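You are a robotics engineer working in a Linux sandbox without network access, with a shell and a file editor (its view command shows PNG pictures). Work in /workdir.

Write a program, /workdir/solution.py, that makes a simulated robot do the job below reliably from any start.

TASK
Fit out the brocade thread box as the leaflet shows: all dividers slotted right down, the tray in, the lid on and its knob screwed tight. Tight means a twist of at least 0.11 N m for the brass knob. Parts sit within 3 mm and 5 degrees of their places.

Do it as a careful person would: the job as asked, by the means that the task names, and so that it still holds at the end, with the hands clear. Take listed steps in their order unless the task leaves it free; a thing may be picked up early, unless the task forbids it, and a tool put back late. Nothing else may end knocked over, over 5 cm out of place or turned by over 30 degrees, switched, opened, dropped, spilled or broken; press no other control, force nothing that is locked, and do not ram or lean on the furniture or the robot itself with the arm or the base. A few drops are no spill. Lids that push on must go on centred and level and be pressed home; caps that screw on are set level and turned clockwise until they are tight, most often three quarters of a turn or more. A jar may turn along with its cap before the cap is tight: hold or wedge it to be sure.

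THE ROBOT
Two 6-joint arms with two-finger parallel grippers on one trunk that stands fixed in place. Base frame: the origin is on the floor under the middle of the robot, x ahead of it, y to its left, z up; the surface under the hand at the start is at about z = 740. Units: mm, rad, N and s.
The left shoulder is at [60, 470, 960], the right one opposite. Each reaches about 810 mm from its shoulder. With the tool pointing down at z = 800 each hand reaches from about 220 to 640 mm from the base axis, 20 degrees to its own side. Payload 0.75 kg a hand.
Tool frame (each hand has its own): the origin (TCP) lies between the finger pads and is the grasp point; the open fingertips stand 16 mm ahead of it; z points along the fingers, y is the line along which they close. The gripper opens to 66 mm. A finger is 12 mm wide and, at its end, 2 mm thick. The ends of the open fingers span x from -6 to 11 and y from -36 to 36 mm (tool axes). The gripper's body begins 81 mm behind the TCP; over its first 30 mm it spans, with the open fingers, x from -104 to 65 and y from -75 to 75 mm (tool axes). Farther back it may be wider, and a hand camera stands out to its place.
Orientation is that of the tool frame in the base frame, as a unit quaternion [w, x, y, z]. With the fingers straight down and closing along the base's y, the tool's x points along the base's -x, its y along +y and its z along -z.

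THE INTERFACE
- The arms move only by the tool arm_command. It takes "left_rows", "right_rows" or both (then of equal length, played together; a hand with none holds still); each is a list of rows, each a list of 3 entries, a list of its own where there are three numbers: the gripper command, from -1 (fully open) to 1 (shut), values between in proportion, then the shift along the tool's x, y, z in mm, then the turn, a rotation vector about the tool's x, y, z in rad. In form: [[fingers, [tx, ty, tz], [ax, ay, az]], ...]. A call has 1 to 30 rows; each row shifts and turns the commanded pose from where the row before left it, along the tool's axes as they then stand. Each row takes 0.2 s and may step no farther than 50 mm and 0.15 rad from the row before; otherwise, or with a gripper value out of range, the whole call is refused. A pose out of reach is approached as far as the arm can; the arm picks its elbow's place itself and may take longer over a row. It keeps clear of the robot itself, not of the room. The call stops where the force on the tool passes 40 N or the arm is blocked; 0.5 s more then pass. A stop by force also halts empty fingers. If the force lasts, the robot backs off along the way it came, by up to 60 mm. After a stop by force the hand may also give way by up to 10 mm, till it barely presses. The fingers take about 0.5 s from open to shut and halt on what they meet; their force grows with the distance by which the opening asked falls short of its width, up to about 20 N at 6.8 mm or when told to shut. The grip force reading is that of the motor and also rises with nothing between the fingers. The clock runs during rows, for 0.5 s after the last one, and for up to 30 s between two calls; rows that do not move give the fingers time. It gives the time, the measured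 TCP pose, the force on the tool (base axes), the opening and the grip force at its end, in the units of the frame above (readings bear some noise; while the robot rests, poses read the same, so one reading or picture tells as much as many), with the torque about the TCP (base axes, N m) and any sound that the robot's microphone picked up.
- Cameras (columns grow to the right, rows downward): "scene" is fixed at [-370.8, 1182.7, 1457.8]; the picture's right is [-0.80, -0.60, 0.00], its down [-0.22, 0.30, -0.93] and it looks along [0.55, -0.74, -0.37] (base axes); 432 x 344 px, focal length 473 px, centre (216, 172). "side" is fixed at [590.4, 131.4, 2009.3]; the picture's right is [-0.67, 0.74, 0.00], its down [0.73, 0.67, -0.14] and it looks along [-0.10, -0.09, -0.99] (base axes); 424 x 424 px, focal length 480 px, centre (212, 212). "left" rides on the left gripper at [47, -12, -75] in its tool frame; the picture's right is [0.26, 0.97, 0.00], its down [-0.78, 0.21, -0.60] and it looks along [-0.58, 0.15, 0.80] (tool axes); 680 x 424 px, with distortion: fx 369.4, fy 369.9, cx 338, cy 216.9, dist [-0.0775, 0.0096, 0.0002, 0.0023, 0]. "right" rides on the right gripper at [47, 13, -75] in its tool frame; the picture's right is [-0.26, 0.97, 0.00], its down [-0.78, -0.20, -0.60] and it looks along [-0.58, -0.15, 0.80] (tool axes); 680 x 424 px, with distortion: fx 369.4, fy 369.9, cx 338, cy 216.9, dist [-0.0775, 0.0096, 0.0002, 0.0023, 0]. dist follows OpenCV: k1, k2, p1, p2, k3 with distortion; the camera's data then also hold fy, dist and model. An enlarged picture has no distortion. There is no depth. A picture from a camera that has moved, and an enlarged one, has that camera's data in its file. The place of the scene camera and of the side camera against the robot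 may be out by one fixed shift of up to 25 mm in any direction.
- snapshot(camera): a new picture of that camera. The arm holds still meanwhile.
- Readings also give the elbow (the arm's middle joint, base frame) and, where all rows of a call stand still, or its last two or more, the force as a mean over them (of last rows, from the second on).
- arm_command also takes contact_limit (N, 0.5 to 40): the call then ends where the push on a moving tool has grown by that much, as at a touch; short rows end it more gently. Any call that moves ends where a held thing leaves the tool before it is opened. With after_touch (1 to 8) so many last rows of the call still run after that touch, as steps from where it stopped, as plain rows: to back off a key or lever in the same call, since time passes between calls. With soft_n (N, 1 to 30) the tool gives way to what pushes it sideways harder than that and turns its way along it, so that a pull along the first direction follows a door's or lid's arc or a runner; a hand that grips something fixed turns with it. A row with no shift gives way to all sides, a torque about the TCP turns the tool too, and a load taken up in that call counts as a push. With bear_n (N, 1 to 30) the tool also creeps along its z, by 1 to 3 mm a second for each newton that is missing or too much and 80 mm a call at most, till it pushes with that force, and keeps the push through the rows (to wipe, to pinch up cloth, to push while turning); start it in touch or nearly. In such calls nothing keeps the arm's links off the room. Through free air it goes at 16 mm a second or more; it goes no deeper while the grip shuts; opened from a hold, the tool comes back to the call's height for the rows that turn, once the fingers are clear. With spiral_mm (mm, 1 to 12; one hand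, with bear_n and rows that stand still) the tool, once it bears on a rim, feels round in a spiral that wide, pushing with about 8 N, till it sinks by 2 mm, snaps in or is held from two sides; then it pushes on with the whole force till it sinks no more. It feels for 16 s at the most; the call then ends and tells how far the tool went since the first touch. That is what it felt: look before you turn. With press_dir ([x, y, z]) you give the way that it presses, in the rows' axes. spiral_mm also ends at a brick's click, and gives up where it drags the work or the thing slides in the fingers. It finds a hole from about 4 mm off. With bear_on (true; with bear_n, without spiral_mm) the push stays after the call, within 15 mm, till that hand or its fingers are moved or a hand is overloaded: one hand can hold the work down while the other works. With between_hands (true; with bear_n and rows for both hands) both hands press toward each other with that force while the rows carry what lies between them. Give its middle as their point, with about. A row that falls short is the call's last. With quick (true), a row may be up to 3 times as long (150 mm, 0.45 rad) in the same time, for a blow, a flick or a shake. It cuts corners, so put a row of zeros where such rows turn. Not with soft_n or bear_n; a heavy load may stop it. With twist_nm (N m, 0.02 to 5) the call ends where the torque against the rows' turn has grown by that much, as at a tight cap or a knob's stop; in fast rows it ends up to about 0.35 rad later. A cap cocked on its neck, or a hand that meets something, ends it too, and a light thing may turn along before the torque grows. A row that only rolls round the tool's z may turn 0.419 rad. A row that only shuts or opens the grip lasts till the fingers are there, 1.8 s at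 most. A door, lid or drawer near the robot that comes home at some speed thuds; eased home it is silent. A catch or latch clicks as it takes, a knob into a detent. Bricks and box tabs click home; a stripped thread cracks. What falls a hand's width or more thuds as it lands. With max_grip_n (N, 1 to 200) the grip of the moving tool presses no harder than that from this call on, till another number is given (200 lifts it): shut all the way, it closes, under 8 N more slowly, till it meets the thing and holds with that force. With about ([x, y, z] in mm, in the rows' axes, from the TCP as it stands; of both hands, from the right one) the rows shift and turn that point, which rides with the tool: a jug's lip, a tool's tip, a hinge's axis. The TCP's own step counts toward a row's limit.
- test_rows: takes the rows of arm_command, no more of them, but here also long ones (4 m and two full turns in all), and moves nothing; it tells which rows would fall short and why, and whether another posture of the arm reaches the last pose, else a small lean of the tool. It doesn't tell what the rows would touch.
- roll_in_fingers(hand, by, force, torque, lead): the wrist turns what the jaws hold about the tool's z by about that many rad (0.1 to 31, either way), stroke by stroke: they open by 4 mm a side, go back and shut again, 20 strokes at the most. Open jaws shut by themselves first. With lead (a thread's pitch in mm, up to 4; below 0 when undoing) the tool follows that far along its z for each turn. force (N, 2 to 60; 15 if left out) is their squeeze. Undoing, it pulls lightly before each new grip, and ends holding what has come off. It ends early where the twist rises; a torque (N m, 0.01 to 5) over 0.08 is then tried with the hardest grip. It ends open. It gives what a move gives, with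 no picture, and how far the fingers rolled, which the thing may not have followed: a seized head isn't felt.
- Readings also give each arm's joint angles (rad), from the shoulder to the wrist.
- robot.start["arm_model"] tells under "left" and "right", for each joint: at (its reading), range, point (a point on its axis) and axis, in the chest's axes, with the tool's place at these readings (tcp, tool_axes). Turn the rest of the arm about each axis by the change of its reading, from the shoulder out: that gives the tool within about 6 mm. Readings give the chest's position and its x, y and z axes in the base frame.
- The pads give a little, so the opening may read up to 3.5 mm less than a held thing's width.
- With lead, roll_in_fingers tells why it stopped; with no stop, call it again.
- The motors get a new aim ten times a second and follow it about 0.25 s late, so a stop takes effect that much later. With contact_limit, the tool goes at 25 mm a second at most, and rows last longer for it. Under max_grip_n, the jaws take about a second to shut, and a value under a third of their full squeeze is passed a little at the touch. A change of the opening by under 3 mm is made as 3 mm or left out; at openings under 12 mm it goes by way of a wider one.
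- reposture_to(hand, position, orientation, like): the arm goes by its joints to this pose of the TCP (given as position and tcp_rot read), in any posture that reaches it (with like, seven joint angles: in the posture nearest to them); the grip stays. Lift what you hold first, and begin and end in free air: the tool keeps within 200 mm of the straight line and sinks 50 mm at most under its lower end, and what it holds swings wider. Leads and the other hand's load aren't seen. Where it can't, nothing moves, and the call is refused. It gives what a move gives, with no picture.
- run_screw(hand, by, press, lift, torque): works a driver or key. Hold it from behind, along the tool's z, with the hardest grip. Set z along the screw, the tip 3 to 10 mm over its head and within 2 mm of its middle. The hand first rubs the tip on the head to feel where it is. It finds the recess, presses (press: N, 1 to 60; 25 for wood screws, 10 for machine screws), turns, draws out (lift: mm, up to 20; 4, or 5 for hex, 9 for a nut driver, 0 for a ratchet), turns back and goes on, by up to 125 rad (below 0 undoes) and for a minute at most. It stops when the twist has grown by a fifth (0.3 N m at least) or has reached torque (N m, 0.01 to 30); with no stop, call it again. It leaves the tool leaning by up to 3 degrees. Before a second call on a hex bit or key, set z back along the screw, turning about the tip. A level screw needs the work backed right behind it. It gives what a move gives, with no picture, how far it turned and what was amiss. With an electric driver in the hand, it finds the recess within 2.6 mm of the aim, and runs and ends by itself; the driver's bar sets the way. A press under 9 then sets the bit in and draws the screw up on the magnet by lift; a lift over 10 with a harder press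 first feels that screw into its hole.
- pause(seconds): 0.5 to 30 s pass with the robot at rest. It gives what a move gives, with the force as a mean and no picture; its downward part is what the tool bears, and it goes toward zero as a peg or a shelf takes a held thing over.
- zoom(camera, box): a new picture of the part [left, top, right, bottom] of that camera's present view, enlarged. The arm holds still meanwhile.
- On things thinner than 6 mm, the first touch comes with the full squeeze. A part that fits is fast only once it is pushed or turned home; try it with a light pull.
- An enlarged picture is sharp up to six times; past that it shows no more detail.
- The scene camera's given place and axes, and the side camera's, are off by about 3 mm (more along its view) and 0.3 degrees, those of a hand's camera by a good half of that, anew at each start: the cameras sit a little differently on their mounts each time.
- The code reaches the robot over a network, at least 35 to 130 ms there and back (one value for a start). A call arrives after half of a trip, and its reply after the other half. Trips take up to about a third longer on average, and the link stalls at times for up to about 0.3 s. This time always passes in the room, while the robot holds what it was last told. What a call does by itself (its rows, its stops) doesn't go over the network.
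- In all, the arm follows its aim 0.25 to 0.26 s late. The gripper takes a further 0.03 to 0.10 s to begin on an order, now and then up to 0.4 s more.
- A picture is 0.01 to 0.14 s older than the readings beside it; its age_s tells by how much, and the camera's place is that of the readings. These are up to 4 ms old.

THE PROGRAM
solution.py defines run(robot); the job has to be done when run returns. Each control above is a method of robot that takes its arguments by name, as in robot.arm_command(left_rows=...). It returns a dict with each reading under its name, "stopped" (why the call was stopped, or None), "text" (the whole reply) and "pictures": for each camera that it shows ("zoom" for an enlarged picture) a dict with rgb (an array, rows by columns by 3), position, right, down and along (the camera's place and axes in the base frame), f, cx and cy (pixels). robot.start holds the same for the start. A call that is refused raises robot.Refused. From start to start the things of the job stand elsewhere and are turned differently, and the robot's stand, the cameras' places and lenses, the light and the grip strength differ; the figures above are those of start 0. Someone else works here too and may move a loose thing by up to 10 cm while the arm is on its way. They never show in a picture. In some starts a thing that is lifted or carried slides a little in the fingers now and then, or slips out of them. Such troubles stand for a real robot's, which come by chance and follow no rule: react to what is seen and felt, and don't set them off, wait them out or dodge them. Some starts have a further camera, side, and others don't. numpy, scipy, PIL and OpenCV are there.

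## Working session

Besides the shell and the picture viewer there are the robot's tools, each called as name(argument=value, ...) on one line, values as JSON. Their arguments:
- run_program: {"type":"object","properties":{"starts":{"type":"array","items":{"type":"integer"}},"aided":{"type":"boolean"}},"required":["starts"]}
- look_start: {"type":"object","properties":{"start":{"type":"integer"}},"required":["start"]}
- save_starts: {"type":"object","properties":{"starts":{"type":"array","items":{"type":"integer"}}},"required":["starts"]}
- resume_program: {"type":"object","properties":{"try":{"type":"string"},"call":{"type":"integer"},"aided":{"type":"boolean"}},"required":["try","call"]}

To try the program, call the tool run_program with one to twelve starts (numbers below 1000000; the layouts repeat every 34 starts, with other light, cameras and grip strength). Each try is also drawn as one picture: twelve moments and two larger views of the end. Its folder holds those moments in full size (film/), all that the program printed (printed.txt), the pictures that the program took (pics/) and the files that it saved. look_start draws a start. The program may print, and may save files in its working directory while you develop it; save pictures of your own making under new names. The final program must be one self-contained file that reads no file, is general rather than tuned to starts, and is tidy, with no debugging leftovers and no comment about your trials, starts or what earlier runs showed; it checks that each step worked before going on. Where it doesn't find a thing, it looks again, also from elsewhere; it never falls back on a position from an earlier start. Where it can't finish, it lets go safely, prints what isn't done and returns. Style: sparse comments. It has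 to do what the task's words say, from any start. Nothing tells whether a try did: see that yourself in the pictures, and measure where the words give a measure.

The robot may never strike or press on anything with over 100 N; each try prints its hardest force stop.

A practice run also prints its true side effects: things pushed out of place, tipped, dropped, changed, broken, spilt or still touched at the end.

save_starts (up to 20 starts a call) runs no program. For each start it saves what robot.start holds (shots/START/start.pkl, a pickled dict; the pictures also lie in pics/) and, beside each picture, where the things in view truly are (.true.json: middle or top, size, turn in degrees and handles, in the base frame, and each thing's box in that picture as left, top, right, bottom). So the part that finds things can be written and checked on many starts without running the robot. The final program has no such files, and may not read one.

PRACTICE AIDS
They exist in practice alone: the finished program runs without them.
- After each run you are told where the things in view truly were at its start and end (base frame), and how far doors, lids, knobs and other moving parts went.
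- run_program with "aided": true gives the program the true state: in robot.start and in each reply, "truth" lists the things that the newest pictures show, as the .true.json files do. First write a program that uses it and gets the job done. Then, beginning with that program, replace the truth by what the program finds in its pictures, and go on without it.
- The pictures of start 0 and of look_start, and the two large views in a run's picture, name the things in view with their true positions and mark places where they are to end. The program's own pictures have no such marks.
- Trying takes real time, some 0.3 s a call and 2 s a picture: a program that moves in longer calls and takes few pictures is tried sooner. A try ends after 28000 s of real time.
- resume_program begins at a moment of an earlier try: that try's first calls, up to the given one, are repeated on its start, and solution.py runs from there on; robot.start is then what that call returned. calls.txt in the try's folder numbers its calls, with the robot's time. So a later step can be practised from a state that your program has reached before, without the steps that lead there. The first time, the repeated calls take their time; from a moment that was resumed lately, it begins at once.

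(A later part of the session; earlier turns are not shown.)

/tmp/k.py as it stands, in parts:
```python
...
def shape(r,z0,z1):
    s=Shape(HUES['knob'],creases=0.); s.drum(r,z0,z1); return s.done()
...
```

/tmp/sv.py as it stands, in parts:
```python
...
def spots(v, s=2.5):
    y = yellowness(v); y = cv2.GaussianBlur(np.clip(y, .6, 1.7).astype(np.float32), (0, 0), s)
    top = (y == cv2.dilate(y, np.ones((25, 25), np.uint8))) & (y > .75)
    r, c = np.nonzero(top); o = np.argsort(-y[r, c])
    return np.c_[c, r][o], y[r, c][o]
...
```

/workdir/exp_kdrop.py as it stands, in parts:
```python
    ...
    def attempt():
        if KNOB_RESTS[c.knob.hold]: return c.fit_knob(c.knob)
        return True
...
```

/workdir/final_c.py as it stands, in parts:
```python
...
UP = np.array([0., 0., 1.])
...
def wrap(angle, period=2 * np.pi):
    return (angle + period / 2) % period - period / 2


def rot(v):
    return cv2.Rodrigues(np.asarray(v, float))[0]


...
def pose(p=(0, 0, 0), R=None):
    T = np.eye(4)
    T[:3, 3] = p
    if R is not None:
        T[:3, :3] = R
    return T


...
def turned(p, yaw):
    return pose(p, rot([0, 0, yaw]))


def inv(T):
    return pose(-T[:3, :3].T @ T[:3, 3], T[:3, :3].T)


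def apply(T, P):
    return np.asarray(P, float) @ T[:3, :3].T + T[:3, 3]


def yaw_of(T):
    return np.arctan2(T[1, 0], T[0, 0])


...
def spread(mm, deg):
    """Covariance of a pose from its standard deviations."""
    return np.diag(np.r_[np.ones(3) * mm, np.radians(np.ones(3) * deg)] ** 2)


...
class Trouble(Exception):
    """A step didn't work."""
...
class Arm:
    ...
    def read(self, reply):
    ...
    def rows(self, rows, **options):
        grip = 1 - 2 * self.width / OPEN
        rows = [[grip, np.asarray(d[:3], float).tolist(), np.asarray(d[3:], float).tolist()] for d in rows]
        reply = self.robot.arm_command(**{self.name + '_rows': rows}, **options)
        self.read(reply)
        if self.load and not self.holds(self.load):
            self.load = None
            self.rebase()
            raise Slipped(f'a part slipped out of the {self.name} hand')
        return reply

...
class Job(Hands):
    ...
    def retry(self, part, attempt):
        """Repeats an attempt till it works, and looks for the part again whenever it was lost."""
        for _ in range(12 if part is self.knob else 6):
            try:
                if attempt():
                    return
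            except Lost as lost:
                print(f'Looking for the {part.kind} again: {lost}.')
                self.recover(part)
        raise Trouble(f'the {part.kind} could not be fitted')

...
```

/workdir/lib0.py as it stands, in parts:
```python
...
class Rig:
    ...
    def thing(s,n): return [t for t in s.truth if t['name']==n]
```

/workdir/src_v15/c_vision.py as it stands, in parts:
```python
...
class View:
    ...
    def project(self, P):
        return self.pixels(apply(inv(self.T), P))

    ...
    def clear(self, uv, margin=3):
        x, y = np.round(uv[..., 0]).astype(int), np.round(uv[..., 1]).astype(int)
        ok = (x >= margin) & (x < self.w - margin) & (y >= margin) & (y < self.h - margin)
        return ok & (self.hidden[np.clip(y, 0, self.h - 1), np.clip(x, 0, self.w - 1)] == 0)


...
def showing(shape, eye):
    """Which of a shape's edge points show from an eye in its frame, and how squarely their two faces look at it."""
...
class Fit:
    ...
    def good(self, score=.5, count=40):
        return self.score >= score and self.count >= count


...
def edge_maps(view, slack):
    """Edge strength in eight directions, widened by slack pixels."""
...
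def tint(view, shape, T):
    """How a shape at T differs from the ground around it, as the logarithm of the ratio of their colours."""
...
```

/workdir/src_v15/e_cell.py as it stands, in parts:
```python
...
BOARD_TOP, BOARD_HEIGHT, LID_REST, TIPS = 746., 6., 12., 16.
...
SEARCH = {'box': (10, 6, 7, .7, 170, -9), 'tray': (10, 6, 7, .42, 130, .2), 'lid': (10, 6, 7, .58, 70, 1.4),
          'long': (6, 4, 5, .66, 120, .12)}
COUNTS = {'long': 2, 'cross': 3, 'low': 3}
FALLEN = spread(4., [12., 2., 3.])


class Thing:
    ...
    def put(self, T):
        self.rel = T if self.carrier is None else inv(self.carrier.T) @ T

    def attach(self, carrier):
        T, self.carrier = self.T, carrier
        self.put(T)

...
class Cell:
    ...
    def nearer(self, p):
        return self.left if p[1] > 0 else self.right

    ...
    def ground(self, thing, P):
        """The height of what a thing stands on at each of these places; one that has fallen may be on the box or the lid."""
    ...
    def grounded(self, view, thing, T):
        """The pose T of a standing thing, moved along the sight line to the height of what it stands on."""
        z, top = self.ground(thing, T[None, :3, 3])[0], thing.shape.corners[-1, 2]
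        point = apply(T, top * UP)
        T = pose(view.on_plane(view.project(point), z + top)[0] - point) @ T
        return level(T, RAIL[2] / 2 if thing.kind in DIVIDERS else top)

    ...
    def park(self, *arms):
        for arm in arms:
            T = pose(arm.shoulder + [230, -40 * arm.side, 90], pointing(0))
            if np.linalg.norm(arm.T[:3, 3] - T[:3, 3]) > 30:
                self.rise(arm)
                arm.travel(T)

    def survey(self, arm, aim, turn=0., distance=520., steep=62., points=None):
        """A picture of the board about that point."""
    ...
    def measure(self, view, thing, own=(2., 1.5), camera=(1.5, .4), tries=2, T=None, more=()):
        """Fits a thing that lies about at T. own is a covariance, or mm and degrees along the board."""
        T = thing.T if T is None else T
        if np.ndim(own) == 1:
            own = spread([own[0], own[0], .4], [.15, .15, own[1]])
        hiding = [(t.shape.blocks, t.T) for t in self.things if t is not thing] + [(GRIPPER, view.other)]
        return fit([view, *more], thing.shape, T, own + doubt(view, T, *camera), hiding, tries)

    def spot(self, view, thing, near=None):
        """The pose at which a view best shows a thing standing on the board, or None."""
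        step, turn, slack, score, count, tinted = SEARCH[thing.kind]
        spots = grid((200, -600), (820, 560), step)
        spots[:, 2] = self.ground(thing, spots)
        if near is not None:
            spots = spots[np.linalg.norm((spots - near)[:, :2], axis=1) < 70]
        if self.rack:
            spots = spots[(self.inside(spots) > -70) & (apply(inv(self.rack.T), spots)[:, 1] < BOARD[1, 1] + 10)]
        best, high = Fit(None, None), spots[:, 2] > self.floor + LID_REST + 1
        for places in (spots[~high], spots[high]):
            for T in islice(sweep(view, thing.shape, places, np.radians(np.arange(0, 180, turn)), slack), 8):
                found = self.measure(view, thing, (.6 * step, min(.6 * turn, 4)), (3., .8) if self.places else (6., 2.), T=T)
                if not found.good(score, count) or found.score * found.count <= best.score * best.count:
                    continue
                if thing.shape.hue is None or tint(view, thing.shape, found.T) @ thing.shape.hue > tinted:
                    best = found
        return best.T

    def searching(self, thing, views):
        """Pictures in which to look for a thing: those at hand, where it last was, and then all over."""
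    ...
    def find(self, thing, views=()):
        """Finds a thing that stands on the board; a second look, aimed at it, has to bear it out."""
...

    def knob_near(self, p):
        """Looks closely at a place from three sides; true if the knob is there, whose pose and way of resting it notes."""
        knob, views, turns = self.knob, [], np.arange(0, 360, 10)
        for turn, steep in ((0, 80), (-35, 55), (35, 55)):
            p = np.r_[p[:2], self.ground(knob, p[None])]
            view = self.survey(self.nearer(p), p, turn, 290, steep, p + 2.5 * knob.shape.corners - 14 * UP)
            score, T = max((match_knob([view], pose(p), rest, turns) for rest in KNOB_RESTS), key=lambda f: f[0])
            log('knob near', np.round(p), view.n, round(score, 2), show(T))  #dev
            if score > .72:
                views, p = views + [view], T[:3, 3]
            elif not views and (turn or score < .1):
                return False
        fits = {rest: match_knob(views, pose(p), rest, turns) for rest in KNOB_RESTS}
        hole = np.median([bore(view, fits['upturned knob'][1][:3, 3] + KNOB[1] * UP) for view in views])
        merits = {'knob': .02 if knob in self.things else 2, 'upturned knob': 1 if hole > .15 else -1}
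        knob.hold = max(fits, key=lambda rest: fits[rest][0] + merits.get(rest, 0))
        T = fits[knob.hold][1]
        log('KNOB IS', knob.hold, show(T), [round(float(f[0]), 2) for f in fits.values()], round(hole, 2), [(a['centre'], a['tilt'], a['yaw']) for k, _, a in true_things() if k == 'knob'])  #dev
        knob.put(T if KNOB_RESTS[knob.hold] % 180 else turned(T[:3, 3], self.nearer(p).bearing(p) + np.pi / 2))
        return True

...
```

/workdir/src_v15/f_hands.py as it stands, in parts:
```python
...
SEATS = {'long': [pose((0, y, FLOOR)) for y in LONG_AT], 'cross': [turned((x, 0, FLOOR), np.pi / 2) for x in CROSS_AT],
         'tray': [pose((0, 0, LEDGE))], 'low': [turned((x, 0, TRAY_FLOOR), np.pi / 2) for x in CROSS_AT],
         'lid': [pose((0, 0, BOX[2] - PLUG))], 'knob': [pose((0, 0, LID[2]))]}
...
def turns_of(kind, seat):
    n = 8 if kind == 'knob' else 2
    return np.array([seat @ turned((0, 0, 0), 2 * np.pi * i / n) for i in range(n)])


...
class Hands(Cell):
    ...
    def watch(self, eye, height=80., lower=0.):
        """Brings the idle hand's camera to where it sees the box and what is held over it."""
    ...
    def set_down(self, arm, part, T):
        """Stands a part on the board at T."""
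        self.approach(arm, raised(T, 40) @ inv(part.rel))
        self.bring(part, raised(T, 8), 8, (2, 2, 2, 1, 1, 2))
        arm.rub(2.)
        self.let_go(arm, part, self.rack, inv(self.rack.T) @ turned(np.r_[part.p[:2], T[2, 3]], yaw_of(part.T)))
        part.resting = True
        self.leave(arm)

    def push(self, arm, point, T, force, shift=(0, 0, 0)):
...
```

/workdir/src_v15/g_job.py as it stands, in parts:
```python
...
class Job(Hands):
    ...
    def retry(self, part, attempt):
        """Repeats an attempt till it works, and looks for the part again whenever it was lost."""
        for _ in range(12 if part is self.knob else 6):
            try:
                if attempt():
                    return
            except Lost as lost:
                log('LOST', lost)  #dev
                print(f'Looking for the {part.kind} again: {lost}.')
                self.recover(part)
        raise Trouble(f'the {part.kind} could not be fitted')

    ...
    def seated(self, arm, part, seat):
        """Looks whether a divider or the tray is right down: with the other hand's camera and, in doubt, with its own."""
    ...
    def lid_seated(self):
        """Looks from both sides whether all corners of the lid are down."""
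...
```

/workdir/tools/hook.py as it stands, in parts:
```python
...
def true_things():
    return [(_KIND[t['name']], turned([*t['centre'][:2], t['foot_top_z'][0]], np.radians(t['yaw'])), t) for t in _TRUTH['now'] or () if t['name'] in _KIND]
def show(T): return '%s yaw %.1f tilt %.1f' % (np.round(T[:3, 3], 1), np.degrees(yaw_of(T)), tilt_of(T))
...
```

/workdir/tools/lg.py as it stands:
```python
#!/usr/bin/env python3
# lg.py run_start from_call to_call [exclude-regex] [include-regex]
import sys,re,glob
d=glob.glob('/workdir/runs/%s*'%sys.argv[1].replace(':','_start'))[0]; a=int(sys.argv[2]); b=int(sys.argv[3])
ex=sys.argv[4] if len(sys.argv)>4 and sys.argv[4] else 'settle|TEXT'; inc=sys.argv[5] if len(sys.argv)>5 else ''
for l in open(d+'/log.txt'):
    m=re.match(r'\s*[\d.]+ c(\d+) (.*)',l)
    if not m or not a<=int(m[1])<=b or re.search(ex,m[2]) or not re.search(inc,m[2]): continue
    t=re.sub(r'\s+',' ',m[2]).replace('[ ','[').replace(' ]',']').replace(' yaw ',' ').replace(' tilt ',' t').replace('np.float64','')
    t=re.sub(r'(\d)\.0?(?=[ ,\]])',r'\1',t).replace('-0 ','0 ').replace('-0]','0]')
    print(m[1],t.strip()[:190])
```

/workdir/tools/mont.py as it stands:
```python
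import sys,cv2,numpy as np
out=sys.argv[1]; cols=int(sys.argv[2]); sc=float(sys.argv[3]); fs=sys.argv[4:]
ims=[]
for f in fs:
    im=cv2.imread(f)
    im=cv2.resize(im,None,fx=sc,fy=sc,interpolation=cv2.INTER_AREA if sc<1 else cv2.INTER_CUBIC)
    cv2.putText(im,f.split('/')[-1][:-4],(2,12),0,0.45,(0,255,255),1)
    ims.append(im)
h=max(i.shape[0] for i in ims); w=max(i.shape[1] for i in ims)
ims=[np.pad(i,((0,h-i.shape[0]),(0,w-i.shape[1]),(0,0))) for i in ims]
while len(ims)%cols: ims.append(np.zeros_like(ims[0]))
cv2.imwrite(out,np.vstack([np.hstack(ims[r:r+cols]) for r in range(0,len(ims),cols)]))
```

View /tmp/m2.png

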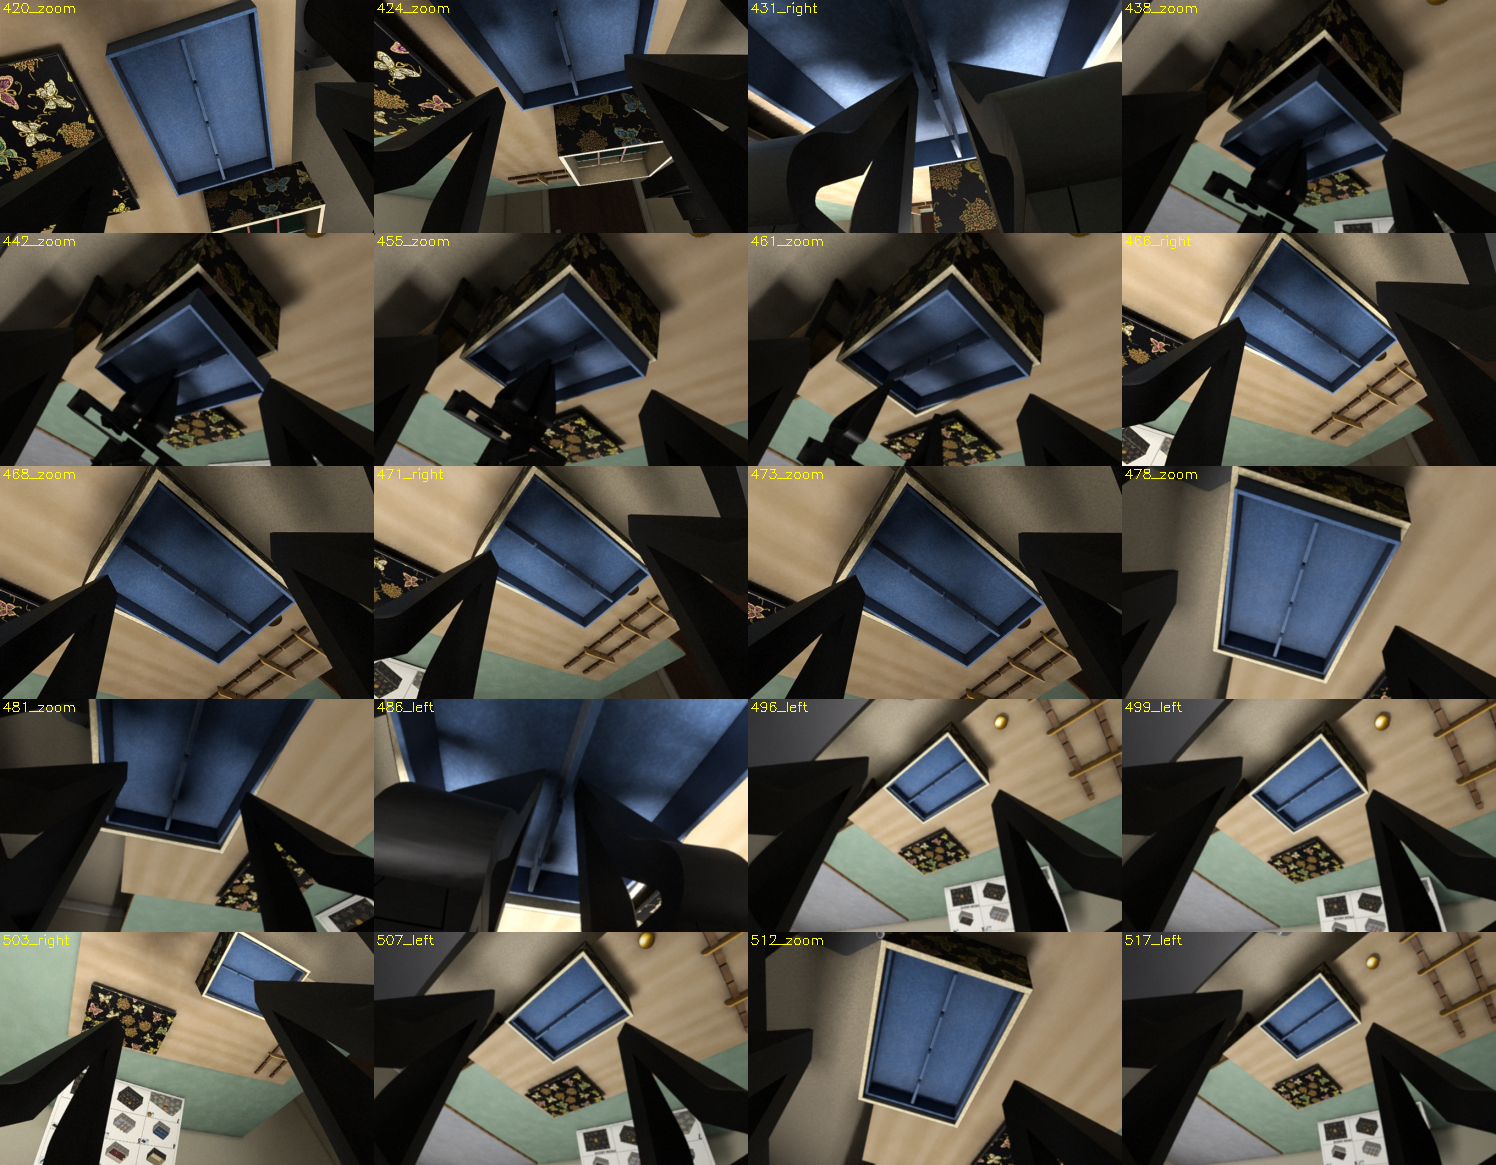

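```bash
cd /workdir && grep -l "slipped" runs/*/printed.txt | while read f; do d=$(dirname $f); echo "$d: $(grep -c . $f) $(grep -h 'again' $f | sed 's/Looking for the //; s/ again: / /; s/a part slipped out of the/SLIP/' | tr '\n' ';' | cut -c1-170)"; done | cut -c6-; ls -d runs/* | wc -l; for f in $(grep -l "LOST a part slipped" runs/0[3-9]*/log.txt); do echo "== $f"; grep -B400 -m1 "LOST a part slipped" $f | grep -E "=====|lift|hover|STOPPED|LOST" | tail -4 | sed 's/  */ /g' | cut -c1-130; done 2>/dev/null | head -150
```

```text
051_start1003: 3 low SLIP left hand.;
065_start165: 3 knob SLIP right hand.;
065_start169: 3 knob SLIP right hand.;
076_start169: 1 
078_start169: 2 knob SLIP right hand.;knob test.;
079_start180: 2 tray SLIP right hand.;
082_start1014: 2 knob SLIP left hand.;
098_start1021: 9 tray SLIP right hand.;lid SLIP right hand.;lid something is in the way over the lid.;lid something is in the way over the lid.;lid something is in the way over the lid.;l
098_start1023: 2 knob SLIP right hand.;
098_start1025: 7 tray SLIP left hand.;tray the tray is not where it was.;tray the tray is not where it was.;tray the tray is not where it was.;tray the tray is not where it was.;
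192
== runs/033_start109/log.txt
1018.1 c493 ===== knob right cost 1.4 lean 0
1042.0 c506 lift 24.5 [ 0.8 -1.4 -0.9] [ 0.1 0. -0.1] [-1.5 -1.2 -1.6]
1068.0 c518 STOPPED arm_command stopped in row 8 (right hand): the held thing left the tool; the commanded pose is now the measure
1068.0 c518 LOST a part slipped out of the right hand
== runs/038_start142/log.txt
 963.6 c478 ===== lid right cost 12.6 lean 18
 997.1 c494 lift 5.0 [ 6.6 -1.4 8.1] [ 0.1 0.8 -0.3] [ 4.5 3. -3.6]
 998.9 c495 STOPPED arm_command stopped in row 5 (right hand): the held thing left the tool; the commanded pose is now the measure
 998.9 c495 LOST a part slipped out of the right hand
== runs/043_start149/log.txt
 704.8 c359 ===== tray right cost 10.3 lean 18
 736.7 c376 lift 2.6 [0.9 0.8 0.7] [-0.1 0. 0.1] [-0.2 0. -1.4]
 745.0 c381 hover [-0.8 -4.2 70.5] [-1.1 0.4 -0.2] [-2.6 -4.1 -1. ] 2.6
 786.4 c396 LOST a part slipped out of the right hand
== runs/049_start158/log.txt
 304.6 c165 ===== knob right cost 2.2 lean 0
 330.8 c178 lift 25.0 [ 0.9 -1.6 1.4] [-0.3 0.2 0.1] [-0.9 -0.2 0.2]
 332.2 c179 STOPPED arm_command stopped in row 5 (right hand): the held thing left the tool; the commanded pose is now the measure
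 332.2 c179 LOST a part slipped out of the right hand
== runs/049_start162/log.txt
1081.2 c548 ===== knob left cost 1.2 lean 0
1110.5 c562 lift 24.6 [-0.4 0.1 0.3] [ 0. -0. -0.1] [ 1.1 -0.3 -0.6]
1152.8 c584 STOPPED arm_command stopped in row 1 (left hand): the held thing left the tool; the commanded pose is now the measured
1152.8 c584 LOST a part slipped out of the left hand
== runs/065_start165/log.txt
1188.6 c584 ===== knob right cost 1.5 lean 0
1212.3 c597 lift 24.5 [-0.4 -0.2 -0.2] [ 0.1 -0.1 -0.1] [-0.3 0.2 -0.6]
1255.0 c621 STOPPED arm_command stopped in row 4 (right hand): the held thing left the tool; the commanded pose is now the measure
1255.0 c621 LOST a part slipped out of the right hand
== runs/065_start169/log.txt
1037.6 c534 ===== knob right cost 3.6 lean 0
1058.7 c546 lift 24.9 [-3. 1.1 0.9] [-0.3 -0.2 -0.3] [ 1.7 2. -1. ]
1104.3 c571 STOPPED arm_command stopped in row 4 (right hand): the held thing left the tool; the commanded pose is now the measure
1104.3 c571 LOST a part slipped out of the right hand
== runs/078_start169/log.txt
1197.1 c560 lift 25.0 [0.7 0.4 0.3] [-0. 0.1 -0.3] [ 0.9 0.1 -0.5]
1268.2 c599 lift 24.9 [ 0.6 1. -0.5] [-0. 0.2 0.2] [-0.2 -0.1 -1. ]
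1275.2 c601 STOPPED arm_command stopped in row 23 (right hand): the held thing left the tool; the commanded pose is now the measur
1275.2 c601 LOST a part slipped out of the right hand
== runs/079_start180/log.txt
 667.7 c345 ===== tray right cost 7.7 lean 3
 700.0 c362 lift 2.5 [ 0.4 0.6 -0.7] [ 0.1 -0.1 -0.1] [-0.8 -0.4 -1.3]
 703.8 c364 STOPPED arm_command stopped in row 4 (right hand): the held thing left the tool; the commanded pose is now the measure
 703.8 c364 LOST a part slipped out of the right hand
```

```bash
cd /workdir && sed -n '/^def edge_maps/,/^def yellowness/p' src/c_vision.py; sed -n '/^def gap/,/^def calibrate/p' src/e_cell.py; sed -n '/def best_fallen/,/def cards_beside/p' src/e_cell.py; sed -n '/def look_around/,$p' src/e_cell.py; sed -n '/def locate/,/def fitting_costs/p' src/g_job.py; grep -n "^TOUCH\|^OPEN\|TOUCH =" src/*.py; grep -n "rest\b" src/g_job.py | cut -c1-160
```

```text
def edge_maps(view, slack):
    """Edge strength in eight directions, widened by slack pixels."""
    if slack not in view.maps:
        log = np.log(view.smooth + 25)
        gx, gy = cv2.Sobel(log, -1, 1, 0) / 4, cv2.Sobel(log, -1, 0, 1) / 4
        full = np.sqrt((gx * gx + gy * gy).sum(2)) + 1e-6
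        maps = []
        for a in np.arange(8) * np.pi / 8:
            g = np.linalg.norm(gx * np.float32(np.cos(a)) + gy * np.float32(np.sin(a)), axis=2)
            m = (g * g / (g * g + .15 ** 2) * (g > .95 * full) * (view.hidden == 0)).astype(np.float32)
            m = cv2.dilate(cv2.blur(m, (3, 3)), np.ones((slack, slack), np.uint8))
            m = cv2.GaussianBlur(m, (0, 0), slack / 3)
            maps.append(m - .7 * cv2.blur(m, (8 * slack, 8 * slack)))
        view.maps[slack] = np.array(maps)
    return view.maps[slack]


def sweep(view, shape, spots, turns, slack, lie=np.eye(4)):
    """The poses, among the spots and turns, at which the shape's edges best meet the picture's; best first."""
    spots = spots[view.clear(view.project(spots + shape.middle), -60)]
    tiles = np.floor(spots[:, :2] / 130) @ [1, 100]
    maps, found = edge_maps(view, slack), []
    for tile, turn in product(np.unique(tiles), turns):
        shifts = spots[tiles == tile]
        T = turned(shifts.mean(0), turn) @ lie
        keep = np.flatnonzero(showing(shape, apply(inv(T), view.T[:3, 3]))[0])
        keep = keep[::max(1, len(keep) // 80)]
        P, w = apply(T, shape.points[keep]), shape.weights[keep]
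        d = view.project(P + shape.tangents[keep] @ T[:3, :3].T) - view.project(P)
        way = np.rint(np.arctan2(d[:, 0], -d[:, 1]) * 8 / np.pi).astype(int) % 8
        uv = view.project(P + (shifts - shifts.mean(0))[:, None])
        x, y = np.clip(np.rint(uv), 0, [view.w - 1, view.h - 1]).astype(int).transpose(2, 0, 1)
        score = (maps[way, y, x] * view.clear(uv)) @ w / w.sum()
        found += [(score[i], shifts[i], turn) for i in np.argsort(-score)[:40 // len(turns) + 1]]
    poses = []
    for _, p, turn in sorted(found, key=lambda f: -f[0]):
        if all(np.linalg.norm(p - T[:3, 3]) > 18 or abs(wrap(turn - yaw_of(T), np.pi)) > .2 for T in poses):
            poses.append(turned(p, turn))
            yield poses[-1] @ lie


def tint(view, shape, T):
    """How a shape at T differs from the ground around it, as the logarithm of the ratio of their colours."""
    rng = np.random.default_rng(0)
    blocks = shape.blocks[rng.integers(len(shape.blocks), size=300)]
    inner = blocks[:, 0] + (blocks[:, 1] - blocks[:, 0]) * rng.uniform(.15, .85, (300, 3))
    around = unit(rng.normal(size=(300, 3)) * [1, 1, 0]) * (np.abs(shape.corners[0, :2]).max() + rng.uniform(15, 60, (300, 1)))
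    colours = []
    for P in (inner, around):
        uv = view.project(apply(T, P))
        x, y = np.rint(uv[view.clear(uv)]).astype(int).T
        if len(x) < 30:
            return np.zeros(3)
        colours.append(np.log(view.smooth[y, x] + 8))
    bright = colours[1].sum(1) >= np.percentile(colours[1].sum(1), 50)
    return np.median(colours[0], axis=0) - np.median(colours[1][bright], axis=0)


def yellowness(view):
def gap(a, b, shifts=np.zeros(3)):
    """The distance between two things' footprints, with the first moved by each of the shifts."""
    axes = np.vstack([level(t.T)[:3, :2].T for t in (a, b)])
    A, B, moved = a.corners() @ axes.T, b.corners() @ axes.T, shifts @ axes.T
    return np.maximum(A.min(0) + moved - B.max(0), B.min(0) - A.max(0) - moved).max(-1)


def grid(lo, hi, step, z=0.):
    return np.array(list(product(np.arange(lo[0], hi[0], step), np.arange(lo[1], hi[1], step), [z])), float)


def level(T, height=0.):
    """T set upright about the point at that height."""
    return turned(apply(T, (0, 0, height)) - height * UP, yaw_of(T))


def doubt(view, T, mm, deg):
    """The covariance of a pose T that comes from not knowing the camera's."""
    return carried(spread(mm, deg), inv(view.T) @ T)


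def calibrate(arms, sightings, places):
    def best_fallen(self, views, card, poses, least=(.5, 50)):
        """The best fit of a divider from any of these poses that has its colour and isn't one of its fellows, or None."""
        loose, options = carried(FALLEN, pose(-card.shape.middle)), [(-np.inf, None)]
        fellows = [t.middle for t in self.of_kind(card.kind) if t is not card]
        for T in poses:
            T = self.measure(views[0], card, loose, (1., .3), T=T, more=views[1:]).T
            fits = [self.measure(view, card, spread(1., .5), (1., .3), T=T) for view in views]
            T = between(fits[0].T, fits[-1].T, .5)
            p, bottom = apply(T, card.shape.middle), apply(T, card.shape.corners)[:, 2].min()
            possible = np.linalg.norm(fellows - p, axis=1).min() > 14 and bottom > self.floor - BOARD_HEIGHT - 8
            if possible and all(found.good(*least) for found in fits):
                if max(tint(view, card.shape, T) @ card.shape.hue for view in views) > .12:
                    options.append((sum(found.score for found in fits) - np.linalg.norm((p - card.middle)[:2]) / 1000, T))
        return max(options, key=lambda o: o[0])[1]

    def find_fallen(self, card):
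        """Finds a divider that has fallen, whether it stands, leans or lies."""
        middle, spots = card.shape.middle, grid((200, -200), (820, 560), 6, self.floor + RAIL[2] / 2)
        spots, turns = spots[self.inside(spots) > -70], np.radians(np.arange(0, 180, 5))
        for view in self.searching(card, ()):
            poses = [T for lie in (pose(), pose((0, middle[2], 0), rot([np.pi / 2, 0, 0])))
                     for T in islice(sweep(view, card.shape, spots, turns, 5, lie), 12)]
            T = self.best_fallen([view], card, [card.T] + poses, (.45, 40))
            if T is not None:
                p, corners = apply(T, middle), apply(T, 1.3 * card.shape.corners)
                views = [self.survey(self.nearer(p), p, turn, 330, steep, corners) for turn, steep in ((-20, 70), (20, 50))]
                T = self.best_fallen(views, card, [T @ about(middle, (a, 0, 0)) for a in np.arange(12) * np.pi / 6])
            if T is not None:
                card.put(max((T, T @ about(middle, (np.pi, 0, 0))), key=lambda U: sum(slotted(v, card.kind, U) for v in views)))
                card.resting = False
                return
        raise Trouble(f'a {card.kind} divider was not found again')

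    def cards_beside(self, view, T):
    def look_around(self):
        views = {}
        for arm in self.arms:
            views[arm] = [self.survey(arm, aim) for aim in OVERVIEWS[arm.name][::-1]]
            arm.find_mount(views[arm])
        self.find(self.box, views[self.right][::-1] + views[self.left][::-1])
        self.calibrate()
        for arm in self.arms:
            for view in views[arm]:
                view.T = arm.camera(view.q)
        self.find_rack(views[self.left] + views[self.right])
        for thing in (self.tray, self.lid):
            self.find(thing, views[self.right] + views[self.left])
        self.find_knob(views[self.right] + views[self.left])
        self.things.append(self.knob)
        for thing in (self.box, self.tray, self.lid, self.knob):
            thing.attach(self.rack)
        self.rest = copy(self.lid)
    def locate(self, thing):
        """Measures a standing thing that has been moved."""
        view = self.survey(self.nearer(thing.p), thing.p, 0, 400)
        found = self.measure(view, thing, (8., 4.), tries=4)
        if found.good(*SEARCH[thing.kind][3:5]):
            thing.put(self.grounded(view, thing, found.T))
        else:
            self.find(thing, [view])

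    def fitting_costs(self, places):
src/c_vision.py:6:OPEN_FINGERS = ([(-1.1, -.28), (-.29, -.35), (-.28, -.2), (-.74, .7), (-1.1, .7)],
src/d_arm.py:7:REACH, HAND, OPEN, WRIST, TOUCH = 597., 200., 66., 2.8, 6.
190:        others = [t for t in self.things if t is not part and not t.done] + [self.rest]
```

```bash
cd /workdir && python3 - <<'EOF'
def sub(path, old, new):
    s = open(path).read(); assert s.count(old) == 1, (path, old, s.count(old)); open(path, 'w').write(s.replace(old, new))

sub('src/c_vision.py', '''def sweep(view, shape, spots, turns, slack, lie=np.eye(4)):
''', '''def merits(view, shape, T, shifts, slack):
    """How well the shape's edges meet the picture's when it is moved from T by each of the shifts."""
    keep = np.flatnonzero(showing(shape, apply(inv(T), view.T[:3, 3]))[0])
    keep = keep[::max(1, len(keep) // 80)]
    P, w = apply(T, shape.points[keep]), shape.weights[keep]
    d = view.project(P + shape.tangents[keep] @ T[:3, :3].T) - view.project(P)
    way = np.rint(np.arctan2(d[:, 0], -d[:, 1]) * 8 / np.pi).astype(int) % 8
    uv = view.project(P + shifts[:, None])
    x, y = np.clip(np.rint(uv), 0, [view.w - 1, view.h - 1]).astype(int).transpose(2, 0, 1)
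    return (edge_maps(view, slack)[way, y, x] * view.clear(uv)) @ w / max(w.sum(), 1e-6)


def sweep(view, shape, spots, turns, slack, lie=np.eye(4)):
''')
sub('src/c_vision.py', '''    maps, found = edge_maps(view, slack), []
    for tile, turn in product(np.unique(tiles), turns):
        shifts = spots[tiles == tile]
        T = turned(shifts.mean(0), turn) @ lie
        keep = np.flatnonzero(showing(shape, apply(inv(T), view.T[:3, 3]))[0])
        keep = keep[::max(1, len(keep) // 80)]
        P, w = apply(T, shape.points[keep]), shape.weights[keep]
        d = view.project(P + shape.tangents[keep] @ T[:3, :3].T) - view.project(P)
        way = np.rint(np.arctan2(d[:, 0], -d[:, 1]) * 8 / np.pi).astype(int) % 8
        uv = view.project(P + (shifts - shifts.mean(0))[:, None])
        x, y = np.clip(np.rint(uv), 0, [view.w - 1, view.h - 1]).astype(int).transpose(2, 0, 1)
        score = (maps[way, y, x] * view.clear(uv)) @ w / w.sum()
''', '''    found = []
    for tile, turn in product(np.unique(tiles), turns):
        shifts = spots[tiles == tile]
        score = merits(view, shape, turned(shifts.mean(0), turn) @ lie, shifts - shifts.mean(0), slack)
''')

sub('src/e_cell.py', "FALLEN = spread(4., [12., 2., 3.])\n", "FALLEN = spread(4., [12., 2., 3.])\nDROPPED = spread([6., 6., 7.], [5., 5., 3.])\n")
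sub('src/e_cell.py', '''    def spot(self, view, thing, near=None):
        """The pose at which a view best shows a thing standing on the board, or None."""
        step, turn, slack, score, count, tinted = SEARCH[thing.kind]
''', '''    def standing(self, view, thing, near=None):
        """The upright poses that a view suggests for a thing."""
        step, turn, slack, *_ = SEARCH[thing.kind]
''')
sub('src/e_cell.py', '''        best, high = Fit(None, None), spots[:, 2] > self.floor + LID_REST + 1
        for places in (spots[~high], spots[high]):
            for T in islice(sweep(view, thing.shape, places, np.radians(np.arange(0, 180, turn)), slack), 8):
                found = self.measure(view, thing, (.6 * step, min(.6 * turn, 4)), (3., .8) if self.places else (6., 2.), T=T)
                if not found.good(score, count) or found.score * found.count <= best.score * best.count:
                    continue
                if thing.shape.hue is None or tint(view, thing.shape, found.T) @ thing.shape.hue > tinted:
                    best = found
        return best.T
''', '''        high = spots[:, 2] > self.floor + LID_REST + 1
        return [T for places in (spots[~high], spots[high])
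                for T in islice(sweep(view, thing.shape, places, np.radians(np.arange(0, 180, turn)), slack), 8)]

    def propped(self, view, thing):
        """The poses that a view suggests for a thing that leans on the box."""
        rim, found = self.box.corners()[1::2], []
        for way, slope, turn in product(np.radians(np.arange(0, 360, 15)), np.radians([20, 26, 34, 44, 56]), np.arange(20) * np.pi / 20):
            R = rot([0, 0, yaw_of(self.box.T) + way]) @ rot([0, slope, 0])
            T = pose(rim[(rim @ R[:, 2]).argmax()], R @ rot([0, 0, turn]))
            T = pose(R[:, 0] * (apply(T, thing.shape.corners)[:, 2].min() - self.floor) / np.sin(slope)) @ T
            shifts = np.outer(np.arange(-100, 101, 10) + (self.box.p - T[:3, 3]) @ R[:, 1], R[:, 1])
            score = merits(view, thing.shape, T, shifts, SEARCH[thing.kind][2])
            found.append((score.max(), pose(shifts[score.argmax()]) @ T))
        return [T for _, T in sorted(found, key=lambda f: -f[0])[:10]]

    def likeliest(self, view, thing, fits):
        """The pose of the best of these fits that has the thing's colour, or None."""
        *_, score, count, tinted = SEARCH[thing.kind]
        for found in sorted(fits, key=lambda f: -f.score * f.count):
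            if found.good(score, count) and (thing.shape.hue is None or tint(view, thing.shape, found.T) @ thing.shape.hue > tinted):
                return found.T
        return None

    def spot(self, view, thing, near=None):
        """The pose at which a view best shows a thing standing on the board, or None."""
        step, turn, *_ = SEARCH[thing.kind]
        own, camera = (.6 * step, min(.6 * turn, 4)), (3., .8) if self.places else (6., 2.)
        return self.likeliest(view, thing, [self.measure(view, thing, own, camera, T=T) for T in self.standing(view, thing, near)])
''')
sub('src/e_cell.py', '''    def knob_near(self, p):
''', '''    def best_dropped(self, views, thing, poses):
        return self.likeliest(views[0], thing, [self.measure(views[0], thing, DROPPED, T=T, more=views[1:]) for T in poses])

    def find_dropped(self, thing):
        """Finds the tray or the lid after a fall; either may lie aslant, on the box or in it."""
        seat = self.box.T @ SEATS[thing.kind][0]
        for view in self.searching(thing, ()):
            T = self.best_dropped([view], thing, [seat] + self.standing(view, thing) + self.propped(view, thing))
            log('DROPPED?', view.n, None if T is None else show(T))  #dev
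            if T is not None:
                p, corners = T[:3, 3], apply(T, 1.3 * thing.shape.corners)
                views = [self.survey(self.nearer(p), p, turn, 400, steep, corners) for turn, steep in ((-25, 68), (25, 50))]
                T = self.best_dropped(views, thing, [T] * 3)
            if T is not None:
                heights = apply(T, thing.shape.corners - thing.shape.corners[0, 2] * UP)[::2, 2] - self.ground(thing, T[None, :3, 3])
                thing.resting = np.abs(heights).max() < 5
                thing.put(self.grounded(views[0], thing, T) if thing.resting else T)
                log('DROPPED IS', show(T), heights, [(a['centre'], a['tilt'], a['yaw'], a['foot_top_z']) for k, _, a in true_things() if k == thing.kind], np.round(apply(T, (0, 0, {'lid': 10, 'tray': 13}[thing.kind])), 1))  #dev
                return
        raise Trouble(f'the {thing.kind} was not found again')

    def knob_near(self, p):
''')

sub('src/g_job.py', '''                if attempt():
                    return
''', '''                if part.done or attempt():
                    return
''')
sub('src/g_job.py', '''            part.resting = True
            self.find(part)
''', '''            self.find_dropped(part)
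            part.done = self.fell_home(part)

    def fell_home(self, part):
        """Whether the tray or the lid has dropped into its seat."""
        seat = min(turns_of(part.kind, SEATS[part.kind][0]), key=lambda s: abs(wrap(yaw_of(self.box.T @ s) - yaw_of(part.T))))
        if np.abs(apply(self.box.T @ seat, part.shape.corners) - part.corners()).max() > 9:
            return False
        part.attach(self.box)
        part.resting = False
        if part is self.lid:
            return self.lid_seated()
        self.park(self.right)
        self.watch(self.left)
        return self.seated(self.right, part, seat)
''')
EOF
sed -n '/def retry/,/def take_lying/p' src/g_job.py; sed -n '/def take(/,/def take_hold/p' src/f_hands.py; grep -h -E "sides|SEATED\? tray" runs/079_*/log.txt runs/080_*/log.txt | awk '{$1="";print}' | cut -c1-70 | paste - - | head -40
```

```text
    def retry(self, part, attempt):
        """Repeats an attempt till it works, and looks for the part again whenever it was lost."""
        for _ in range(12 if part is self.knob else 6):
            try:
                if part.done or attempt():
                    return
            except Lost as lost:
                log('LOST', lost)  #dev
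                print(f'Looking for the {part.kind} again: {lost}.')
                self.recover(part)
        raise Trouble(f'the {part.kind} could not be fitted')

    def recover(self, part):
        if part.carrier is not self.rack:
            part.attach(self.rack)
        for arm in self.arms:
            if arm.T[2, 3] < CLEAR - 20:
                arm.grip(HOLDS[part.hold][2] + 14)
                self.leave(arm)
            arm.width = OPEN
        if part.kind in DIVIDERS:
            part.hold = part.kind
            self.find_fallen(part)
        elif part is self.knob:
            self.find_knob()
        else:
            self.find_dropped(part)
            part.done = self.fell_home(part)

    def fell_home(self, part):
        """Whether the tray or the lid has dropped into its seat."""
        seat = min(turns_of(part.kind, SEATS[part.kind][0]), key=lambda s: abs(wrap(yaw_of(self.box.T @ s) - yaw_of(part.T))))
        if np.abs(apply(self.box.T @ seat, part.shape.corners) - part.corners()).max() > 9:
            return False
        part.attach(self.box)
        part.resting = False
        if part is self.lid:
            return self.lid_seated()
        self.park(self.right)
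        self.watch(self.left)
        return self.seated(self.right, part, seat)

    def take_lying(self, arm, card, grasp):
    def take(self, arm, part, grasp):
        _, depth, width, _, _ = HOLDS[part.hold]
        way = yaw_of(part.T @ grasp) + np.pi
        if part.kind in DIVIDERS:
            way += np.sign(wrap(arm.bearing(part.p) - way)) * np.radians(50)
        elif part.kind != 'tray':
            way = arm.bearing(part.p)
        distance, steep = 330 if part.kind in ('tray', 'lid') else 270, np.radians(67 if part is self.knob else 55)
        views = [arm.drawn_in(arm.viewpoint(part.p + 15 * UP, w, steep, distance)) for w in (way, arm.bearing(part.p))]
        self.approach(arm, next((T for T in views if arm.can(T)), views[-1]))
        self.check(arm, part, 4., 2.)
        back = 30 * (part is self.knob)
        self.approach(arm, backed(raised(part.T @ grasp, depth + 40 - back), back))
        self.check(arm, part, *((2., .7) if part.kind == 'lid' else (.7, .3)), least=.3)
        T, part.origin = part.T @ grasp, part.T
        by_edges = part.hold.endswith(BY_EDGES)
        if by_edges:
            ground = self.ground(part, part.middle[None])[0]
            part.put(raised(part.T, max(ground + CARD / 2 - part.middle[2], 0)))
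            T = raised(T, max(ground - 1.5 - apply(T, FINGERTIP)[:, 2].min(), 0))
        arm.grip(width + 14)
        free = arm.settle(raised(T, depth + 5)) and arm.settle(T, 6, (1.5, 1.5, 1.5, 1, 1, 1), 4)
        if not free and arm.T[2, 3] > T[2, 3] + 5:
            raise Lost(f'something is in the way over the {part.kind}')
        log('at grasp', showd(offset(T, arm.T)))  #dev
        if part.kind == 'tray':
            found = self.measure(arm.look(), part, (1., .5), (1., .3))
            if found.shown > 25 and found.score < .3:
                raise Lost('the tray has moved')
        arm.grip(0, gentle=by_edges)
        log('shut', arm.opening, arm.force)  #dev
        self.take_hold(arm, part)
        arm.glide(raised(T, 20), 4, rest=4)
        log('lift', arm.opening, showd(offset(raised(T, 20), arm.T)), arm.force)  #dev
        self.rise(arm)

    def take_hold(self, arm, part):
 c356 sides 2.0 67.8 67.3	 c362 SEATED? tray True [0.74 0.25 0.02] [1.18 0.78 0.92]
 c401 sides 2.0 70.3 70.3	 c407 SEATED? tray True [-0.91 -0.82 -0.87] [-0.33 0.09 0.46]
 c404 sides 2.0 69.7 69.0	 c410 SEATED? tray True [-1.4 -0.8 -1.38] [-0.85 0.04 -0.06]
 c406 sides 2.0 69.3 68.9	 c412 SEATED? tray True [-0.83 -0.51 -1.2 ] [-0.32 0.26 0.1 ]
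 c396 sides 2.0 68.3 68.7	 c402 SEATED? tray True [-1.8 -0.25 -0.67] [-1.54 0.19 0.17]
 c407 sides 2.0 68.8 68.2	 c413 SEATED? tray True [-0.27 0.67 -0.07] [0.03 1.07 0.83]
 c445 sides 2.0 69.9 70.0	 c451 SEATED? tray False [0. 0. 0.] [0. 0. 0.]
 c457 SEATED? tray True [ 1.04 -1.26 -1.87] [ 1.41 -0.75 -0.08]	 c395 sides 2.0 71.7 71.2
 c401 SEATED? tray False [0. 0. 0.] [0. 0. 0.]	 c407 SEATED? tray False [0. 0. 0.] [0. 0. 0.]
 c412 SEATED? tray True [-0.08 -0.94 -2.71] [1.29 0.59 0.72]	 c399 sides 2.0 69.4 69.1
 c405 SEATED? tray True [ 0.26 -0.2 -0.35] [0.44 0.07 0.49]	 c393 sides 2.0 69.4 69.0
 c399 SEATED? tray True [ 0.19 -0.08 -0.24] [0.31 0.17 0.39]	 c409 sides 2.0 66.7 66.4
 c415 SEATED? tray True [-1.11 0.73 0.02] [-0.94 1.02 1.06]	 c417 sides 2.0 69.6 69.6
 c423 SEATED? tray True [-1.21 -0.35 -0.29] [-0.67 0.57 0.45]	 c391 sides 2.0 68.1 67.4
 c397 SEATED? tray True [ 0.05 0.28 -0.51] [0.09 0.45 0.25]	 c401 sides 2.0 69.2 68.7
 c407 SEATED? tray True [-0.26 0.08 0.04] [0.09 0.55 0.84]	 c392 sides 2.0 70.2 69.7
 c398 SEATED? tray True [-0.77 0.78 0.24] [-0.66 0.88 1.15]	 c457 sides 2.0 71.1 70.7
 c463 SEATED? tray True [-0.41 -0.05 0.11] [-0.28 0.14 1.08]	 c400 sides 2.0 68.5 68.8
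 c406 SEATED? tray True [ 1.17 0.09 -0.01] [1.38 0.45 0.58]	 c417 sides 2.0 71.4 70.9
 c423 SEATED? tray True [-0.05 0.37 -0.06] [0.31 0.8 1.12]	 c438 sides 2.0 64.6 64.9
 c444 SEATED? tray False [0. 0. 0.] [0. 0. 0.]	 c450 SEATED? tray False [0. 0. 0.] [0. 0. 0.]
 c455 SEATED? tray True [-2.44 0.27 0.28] [-1.54 1.29 2.03]	 c409 sides 2.0 70.0 70.2
 c415 SEATED? tray True [-0.24 0.35 0.18] [0.04 0.67 1.21]	 c359 sides 2.0 77.2 68.4
 c374 sides 0.3999999999999999 66.8 77.4	 c388 sides 1.5999999999999999 69.4 67.6
 c394 SEATED? tray True [-0.04 0.29 -0.36] [0.06 0.49 0.33]	
```

```bash
cd /workdir && python3 tools/lg.py 079:185 395 413 'settle|TEXT' ; python3 tools/lg.py 080:195 438 456 'settle|TEXT'; python3 tools/lg.py 079:184 445 458 'settle|TEXT'; for r in 079_start185 080_start195; do grep -B2 "SEATED? tray" runs/$r/log.txt | grep -o "v[0-9][0-9][0-9] tray" | cut -c1-4 | sed "s|^|runs/$r/|; s|$|.jpg|"; done > /tmp/l.txt; python3 tools/mont.py /tmp/m3.png 3 .75 $(cat /tmp/l.txt)
```

```text
395 fit v078 box 0.89/186/192 [398.7 56.3 745.4] 88.1 t0.2 step [-3.2 4.3 0.1] [0 0 -0.2] true [399, 57] 746 -92 0
395 fit v078 tray 0.48/174/310 [398.7 56.4 816.8] 88.1 t0.5 step [0 0.6 0.5] [0.2 -0.1 -0.1] true [399, 58] 817 88 1
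395 fit v078 tray 0.48/173/310 [398.7 56.4 816.9] 88.1 t0.5 step [0 0.6 0.5] [0.2 -0.1 -0.1] true [399, 58] 817 88 1
395 level seen [0.1 0.3 27.4] [0.2 -0.2 0.1] [-1.1 -0.8 -0.8] 2.7
395 sides 2 71.7 71.2
396 down [0 0.1 4] [0 0.1 0] [0.9 1.4 -0.8] 2.7
401 fit v079 box 0.86/282/295 [398.9 56.8 745.4] 88.1 t0.3 step [0.5 -0.2 0] [0 0 0] true [400, 58] 746 -92 0
401 fit v079 tray 0.43/175/341 [398.8 56.6 789.7] 88.1 t0.1 step [-0.2 0.4 0.3] [-0.3 0.1 0] true [399, 58] 790 88 0
401 SEATED? tray False [0 0 0] [0 0 0]
407 fit v081 box 0.98/239/239 [399.7 56.9 745.5] 88.3 t0.1 step [0.1 -0.8 0.1] [-0.2 0 0.2] true [400, 58] 746 -92 0
407 fit v081 tray 0.45/181/362 [400 58.5 788.7] 88.3 t0.4 step [1.7 -0.2 -0.8] [-0.4 0 0.1] true [399, 58] 790 88 0
407 SEATED? tray False [0 0 0] [0 0 0]
412 fit v083 box 0.98/241/241 [399.7 56.9 745.3] 88.2 t0.1 step [0 0 -0.2] [0 0 0] true [400, 58] 746 -92 0
412 fit v083 tray 0.46/185/366 [400 57.6 788.3] 88.7 t1 step [0.8 -0.2 -1] [-0.3 -0.9 0.4] true [399, 58] 790 88 0
412 SEATED? tray True [-0.08 -0.94 -2.71] [1.29 0.59 0.72]
412 CHECKPOINT 412 low
412 ===== low left cost 6.7 lean 9
438 fit v085 box 0.92/188/191 [403.3 45.9 744.2] 90.1 t0.1 step [-3.9 2 -0.1] [0 0 -0.2] true [406, 42] 746 -90 0
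438 fit v085 tray 0.47/170/311 [402.7 45.7 809] 90.1 t0.2 step [0.5 0.1 0.2] [0 0.3 0] true [405, 43] 811 -90 0
438 fit v085 tray 0.47/170/311 [402.7 45.8 809.1] 90.1 t0.2 step [0.5 0.2 0.3] [0 0.2 0] true [405, 43] 811 -90 0
438 level seen [-0.2 0.6 20.8] [-0.2 0.2 0] [4.7 4.4 -0.9] 2.5
438 sides 2 64.6 64.9
439 down [-1 0.6 2] [0.3 0.1 0.2] [1.7 2 -1.4] 2.5
444 fit v086 box 0.87/290/300 [403.2 45.9 743.9] 90.2 t0.2 step [0 0.1 -0.4] [0.1 0 0.1] true [406, 42] 746 -90 0
444 fit v086 tray 0.45/179/346 [402.6 45.2 788.7] 90.2 t0.1 step [-0.7 0.7 0.9] [-0.2 0.1 0] true [406, 41] 790 -90 0
444 SEATED? tray False [0 0 0] [0 0 0]
450 fit v088 box 0.95/237/237 [401.9 45.5 743.8] 90.2 t0.2 step [-0.4 1.3 0] [0 0.1 0] true [406, 42] 746 -90 0
450 fit v088 tray 0.42/178/380 [401.8 45.6 787.9] 90.2 t0.4 step [0.1 0.2 0.1] [-0.4 0.2 0] true [406, 41] 790 -90 0
450 SEATED? tray False [0 0 0] [0 0 0]
455 fit v090 box 0.95/237/237 [402.1 45.3 743.7] 90.1 t0.2 step [-0.2 -0.2 -0.1] [0 0 -0.1] true [406, 42] 746 -90 0
455 fit v090 tray 0.46/174/347 [401.4 43.4 788.9] 90.4 t0.5 step [-1.9 0.8 1.2] [-0.1 -0.5 0.3] true [406, 41] 790 -90 0
455 SEATED? tray True [-2.44 0.27 0.28] [-1.54 1.29 2.03]
455 CHECKPOINT 455 low
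455 ===== low left cost 7.4 lean 9
445 fit v094 box 0.89/189/192 [389.9 80.7 745.4] 90.2 t0.1 step [-2.8 3.3 0.3] [0 0 0.1] true [380, 85] 746 -89 0
445 fit v094 tray 0.50/179/310 [390.9 79 815.3] 90.2 t5.4 step [-0.3 -0.5 1.2] [-0.1 5.4 0] true [381, 85] 807 91 5
445 fit v094 tray 0.51/182/310 [390.8 79.1 815.5] 90.2 t5.4 step [-0.3 -0.5 1.3] [-0.1 5.5 0] true [381, 85] 807 91 5
445 level seen [-1.5 -1 25.9] [-0.1 5.5 0.1] [-1 -0.5 -1.8] 2.7
445 sides 2 69.9 70.0
446 down [0.2 -0.4 3.6] [-0.2 -0.1 -0.1] [2.4 3.3 -1.8] 2.7
451 fit v095 box 0.86/286/297 [390 80.7 745.3] 90.2 t0.2 step [0 -0.1 -0.1] [0 0 0.1] true [381, 85] 746 -89 0
451 fit v095 tray 0.45/183/347 [390.1 80.7 790] 90.1 t0.2 step [0.1 0 0.8] [-0.3 0 -0.1] true [381, 85] 790 91 0
451 SEATED? tray False [0 0 0] [0 0 0]
457 fit v097 box 0.97/239/239 [389.2 80 744.9] 90.1 t0.1 step [-0.7 0.8 -0.4] [0.1 0.1 -0.1] true [381, 85] 746 -89 0
457 fit v097 tray 0.51/224/396 [390.4 81.3 787.9] 90.2 t0.4 step [1.3 -1.1 -1] [-0.4 -0.3 0.1] true [381, 85] 790 91 0
457 SEATED? tray True [1.04 -1.26 -1.87] [1.41 -0.75 -0.08]
457 CHECKPOINT 457 low
457 ===== low left cost 6.7 lean 9
```

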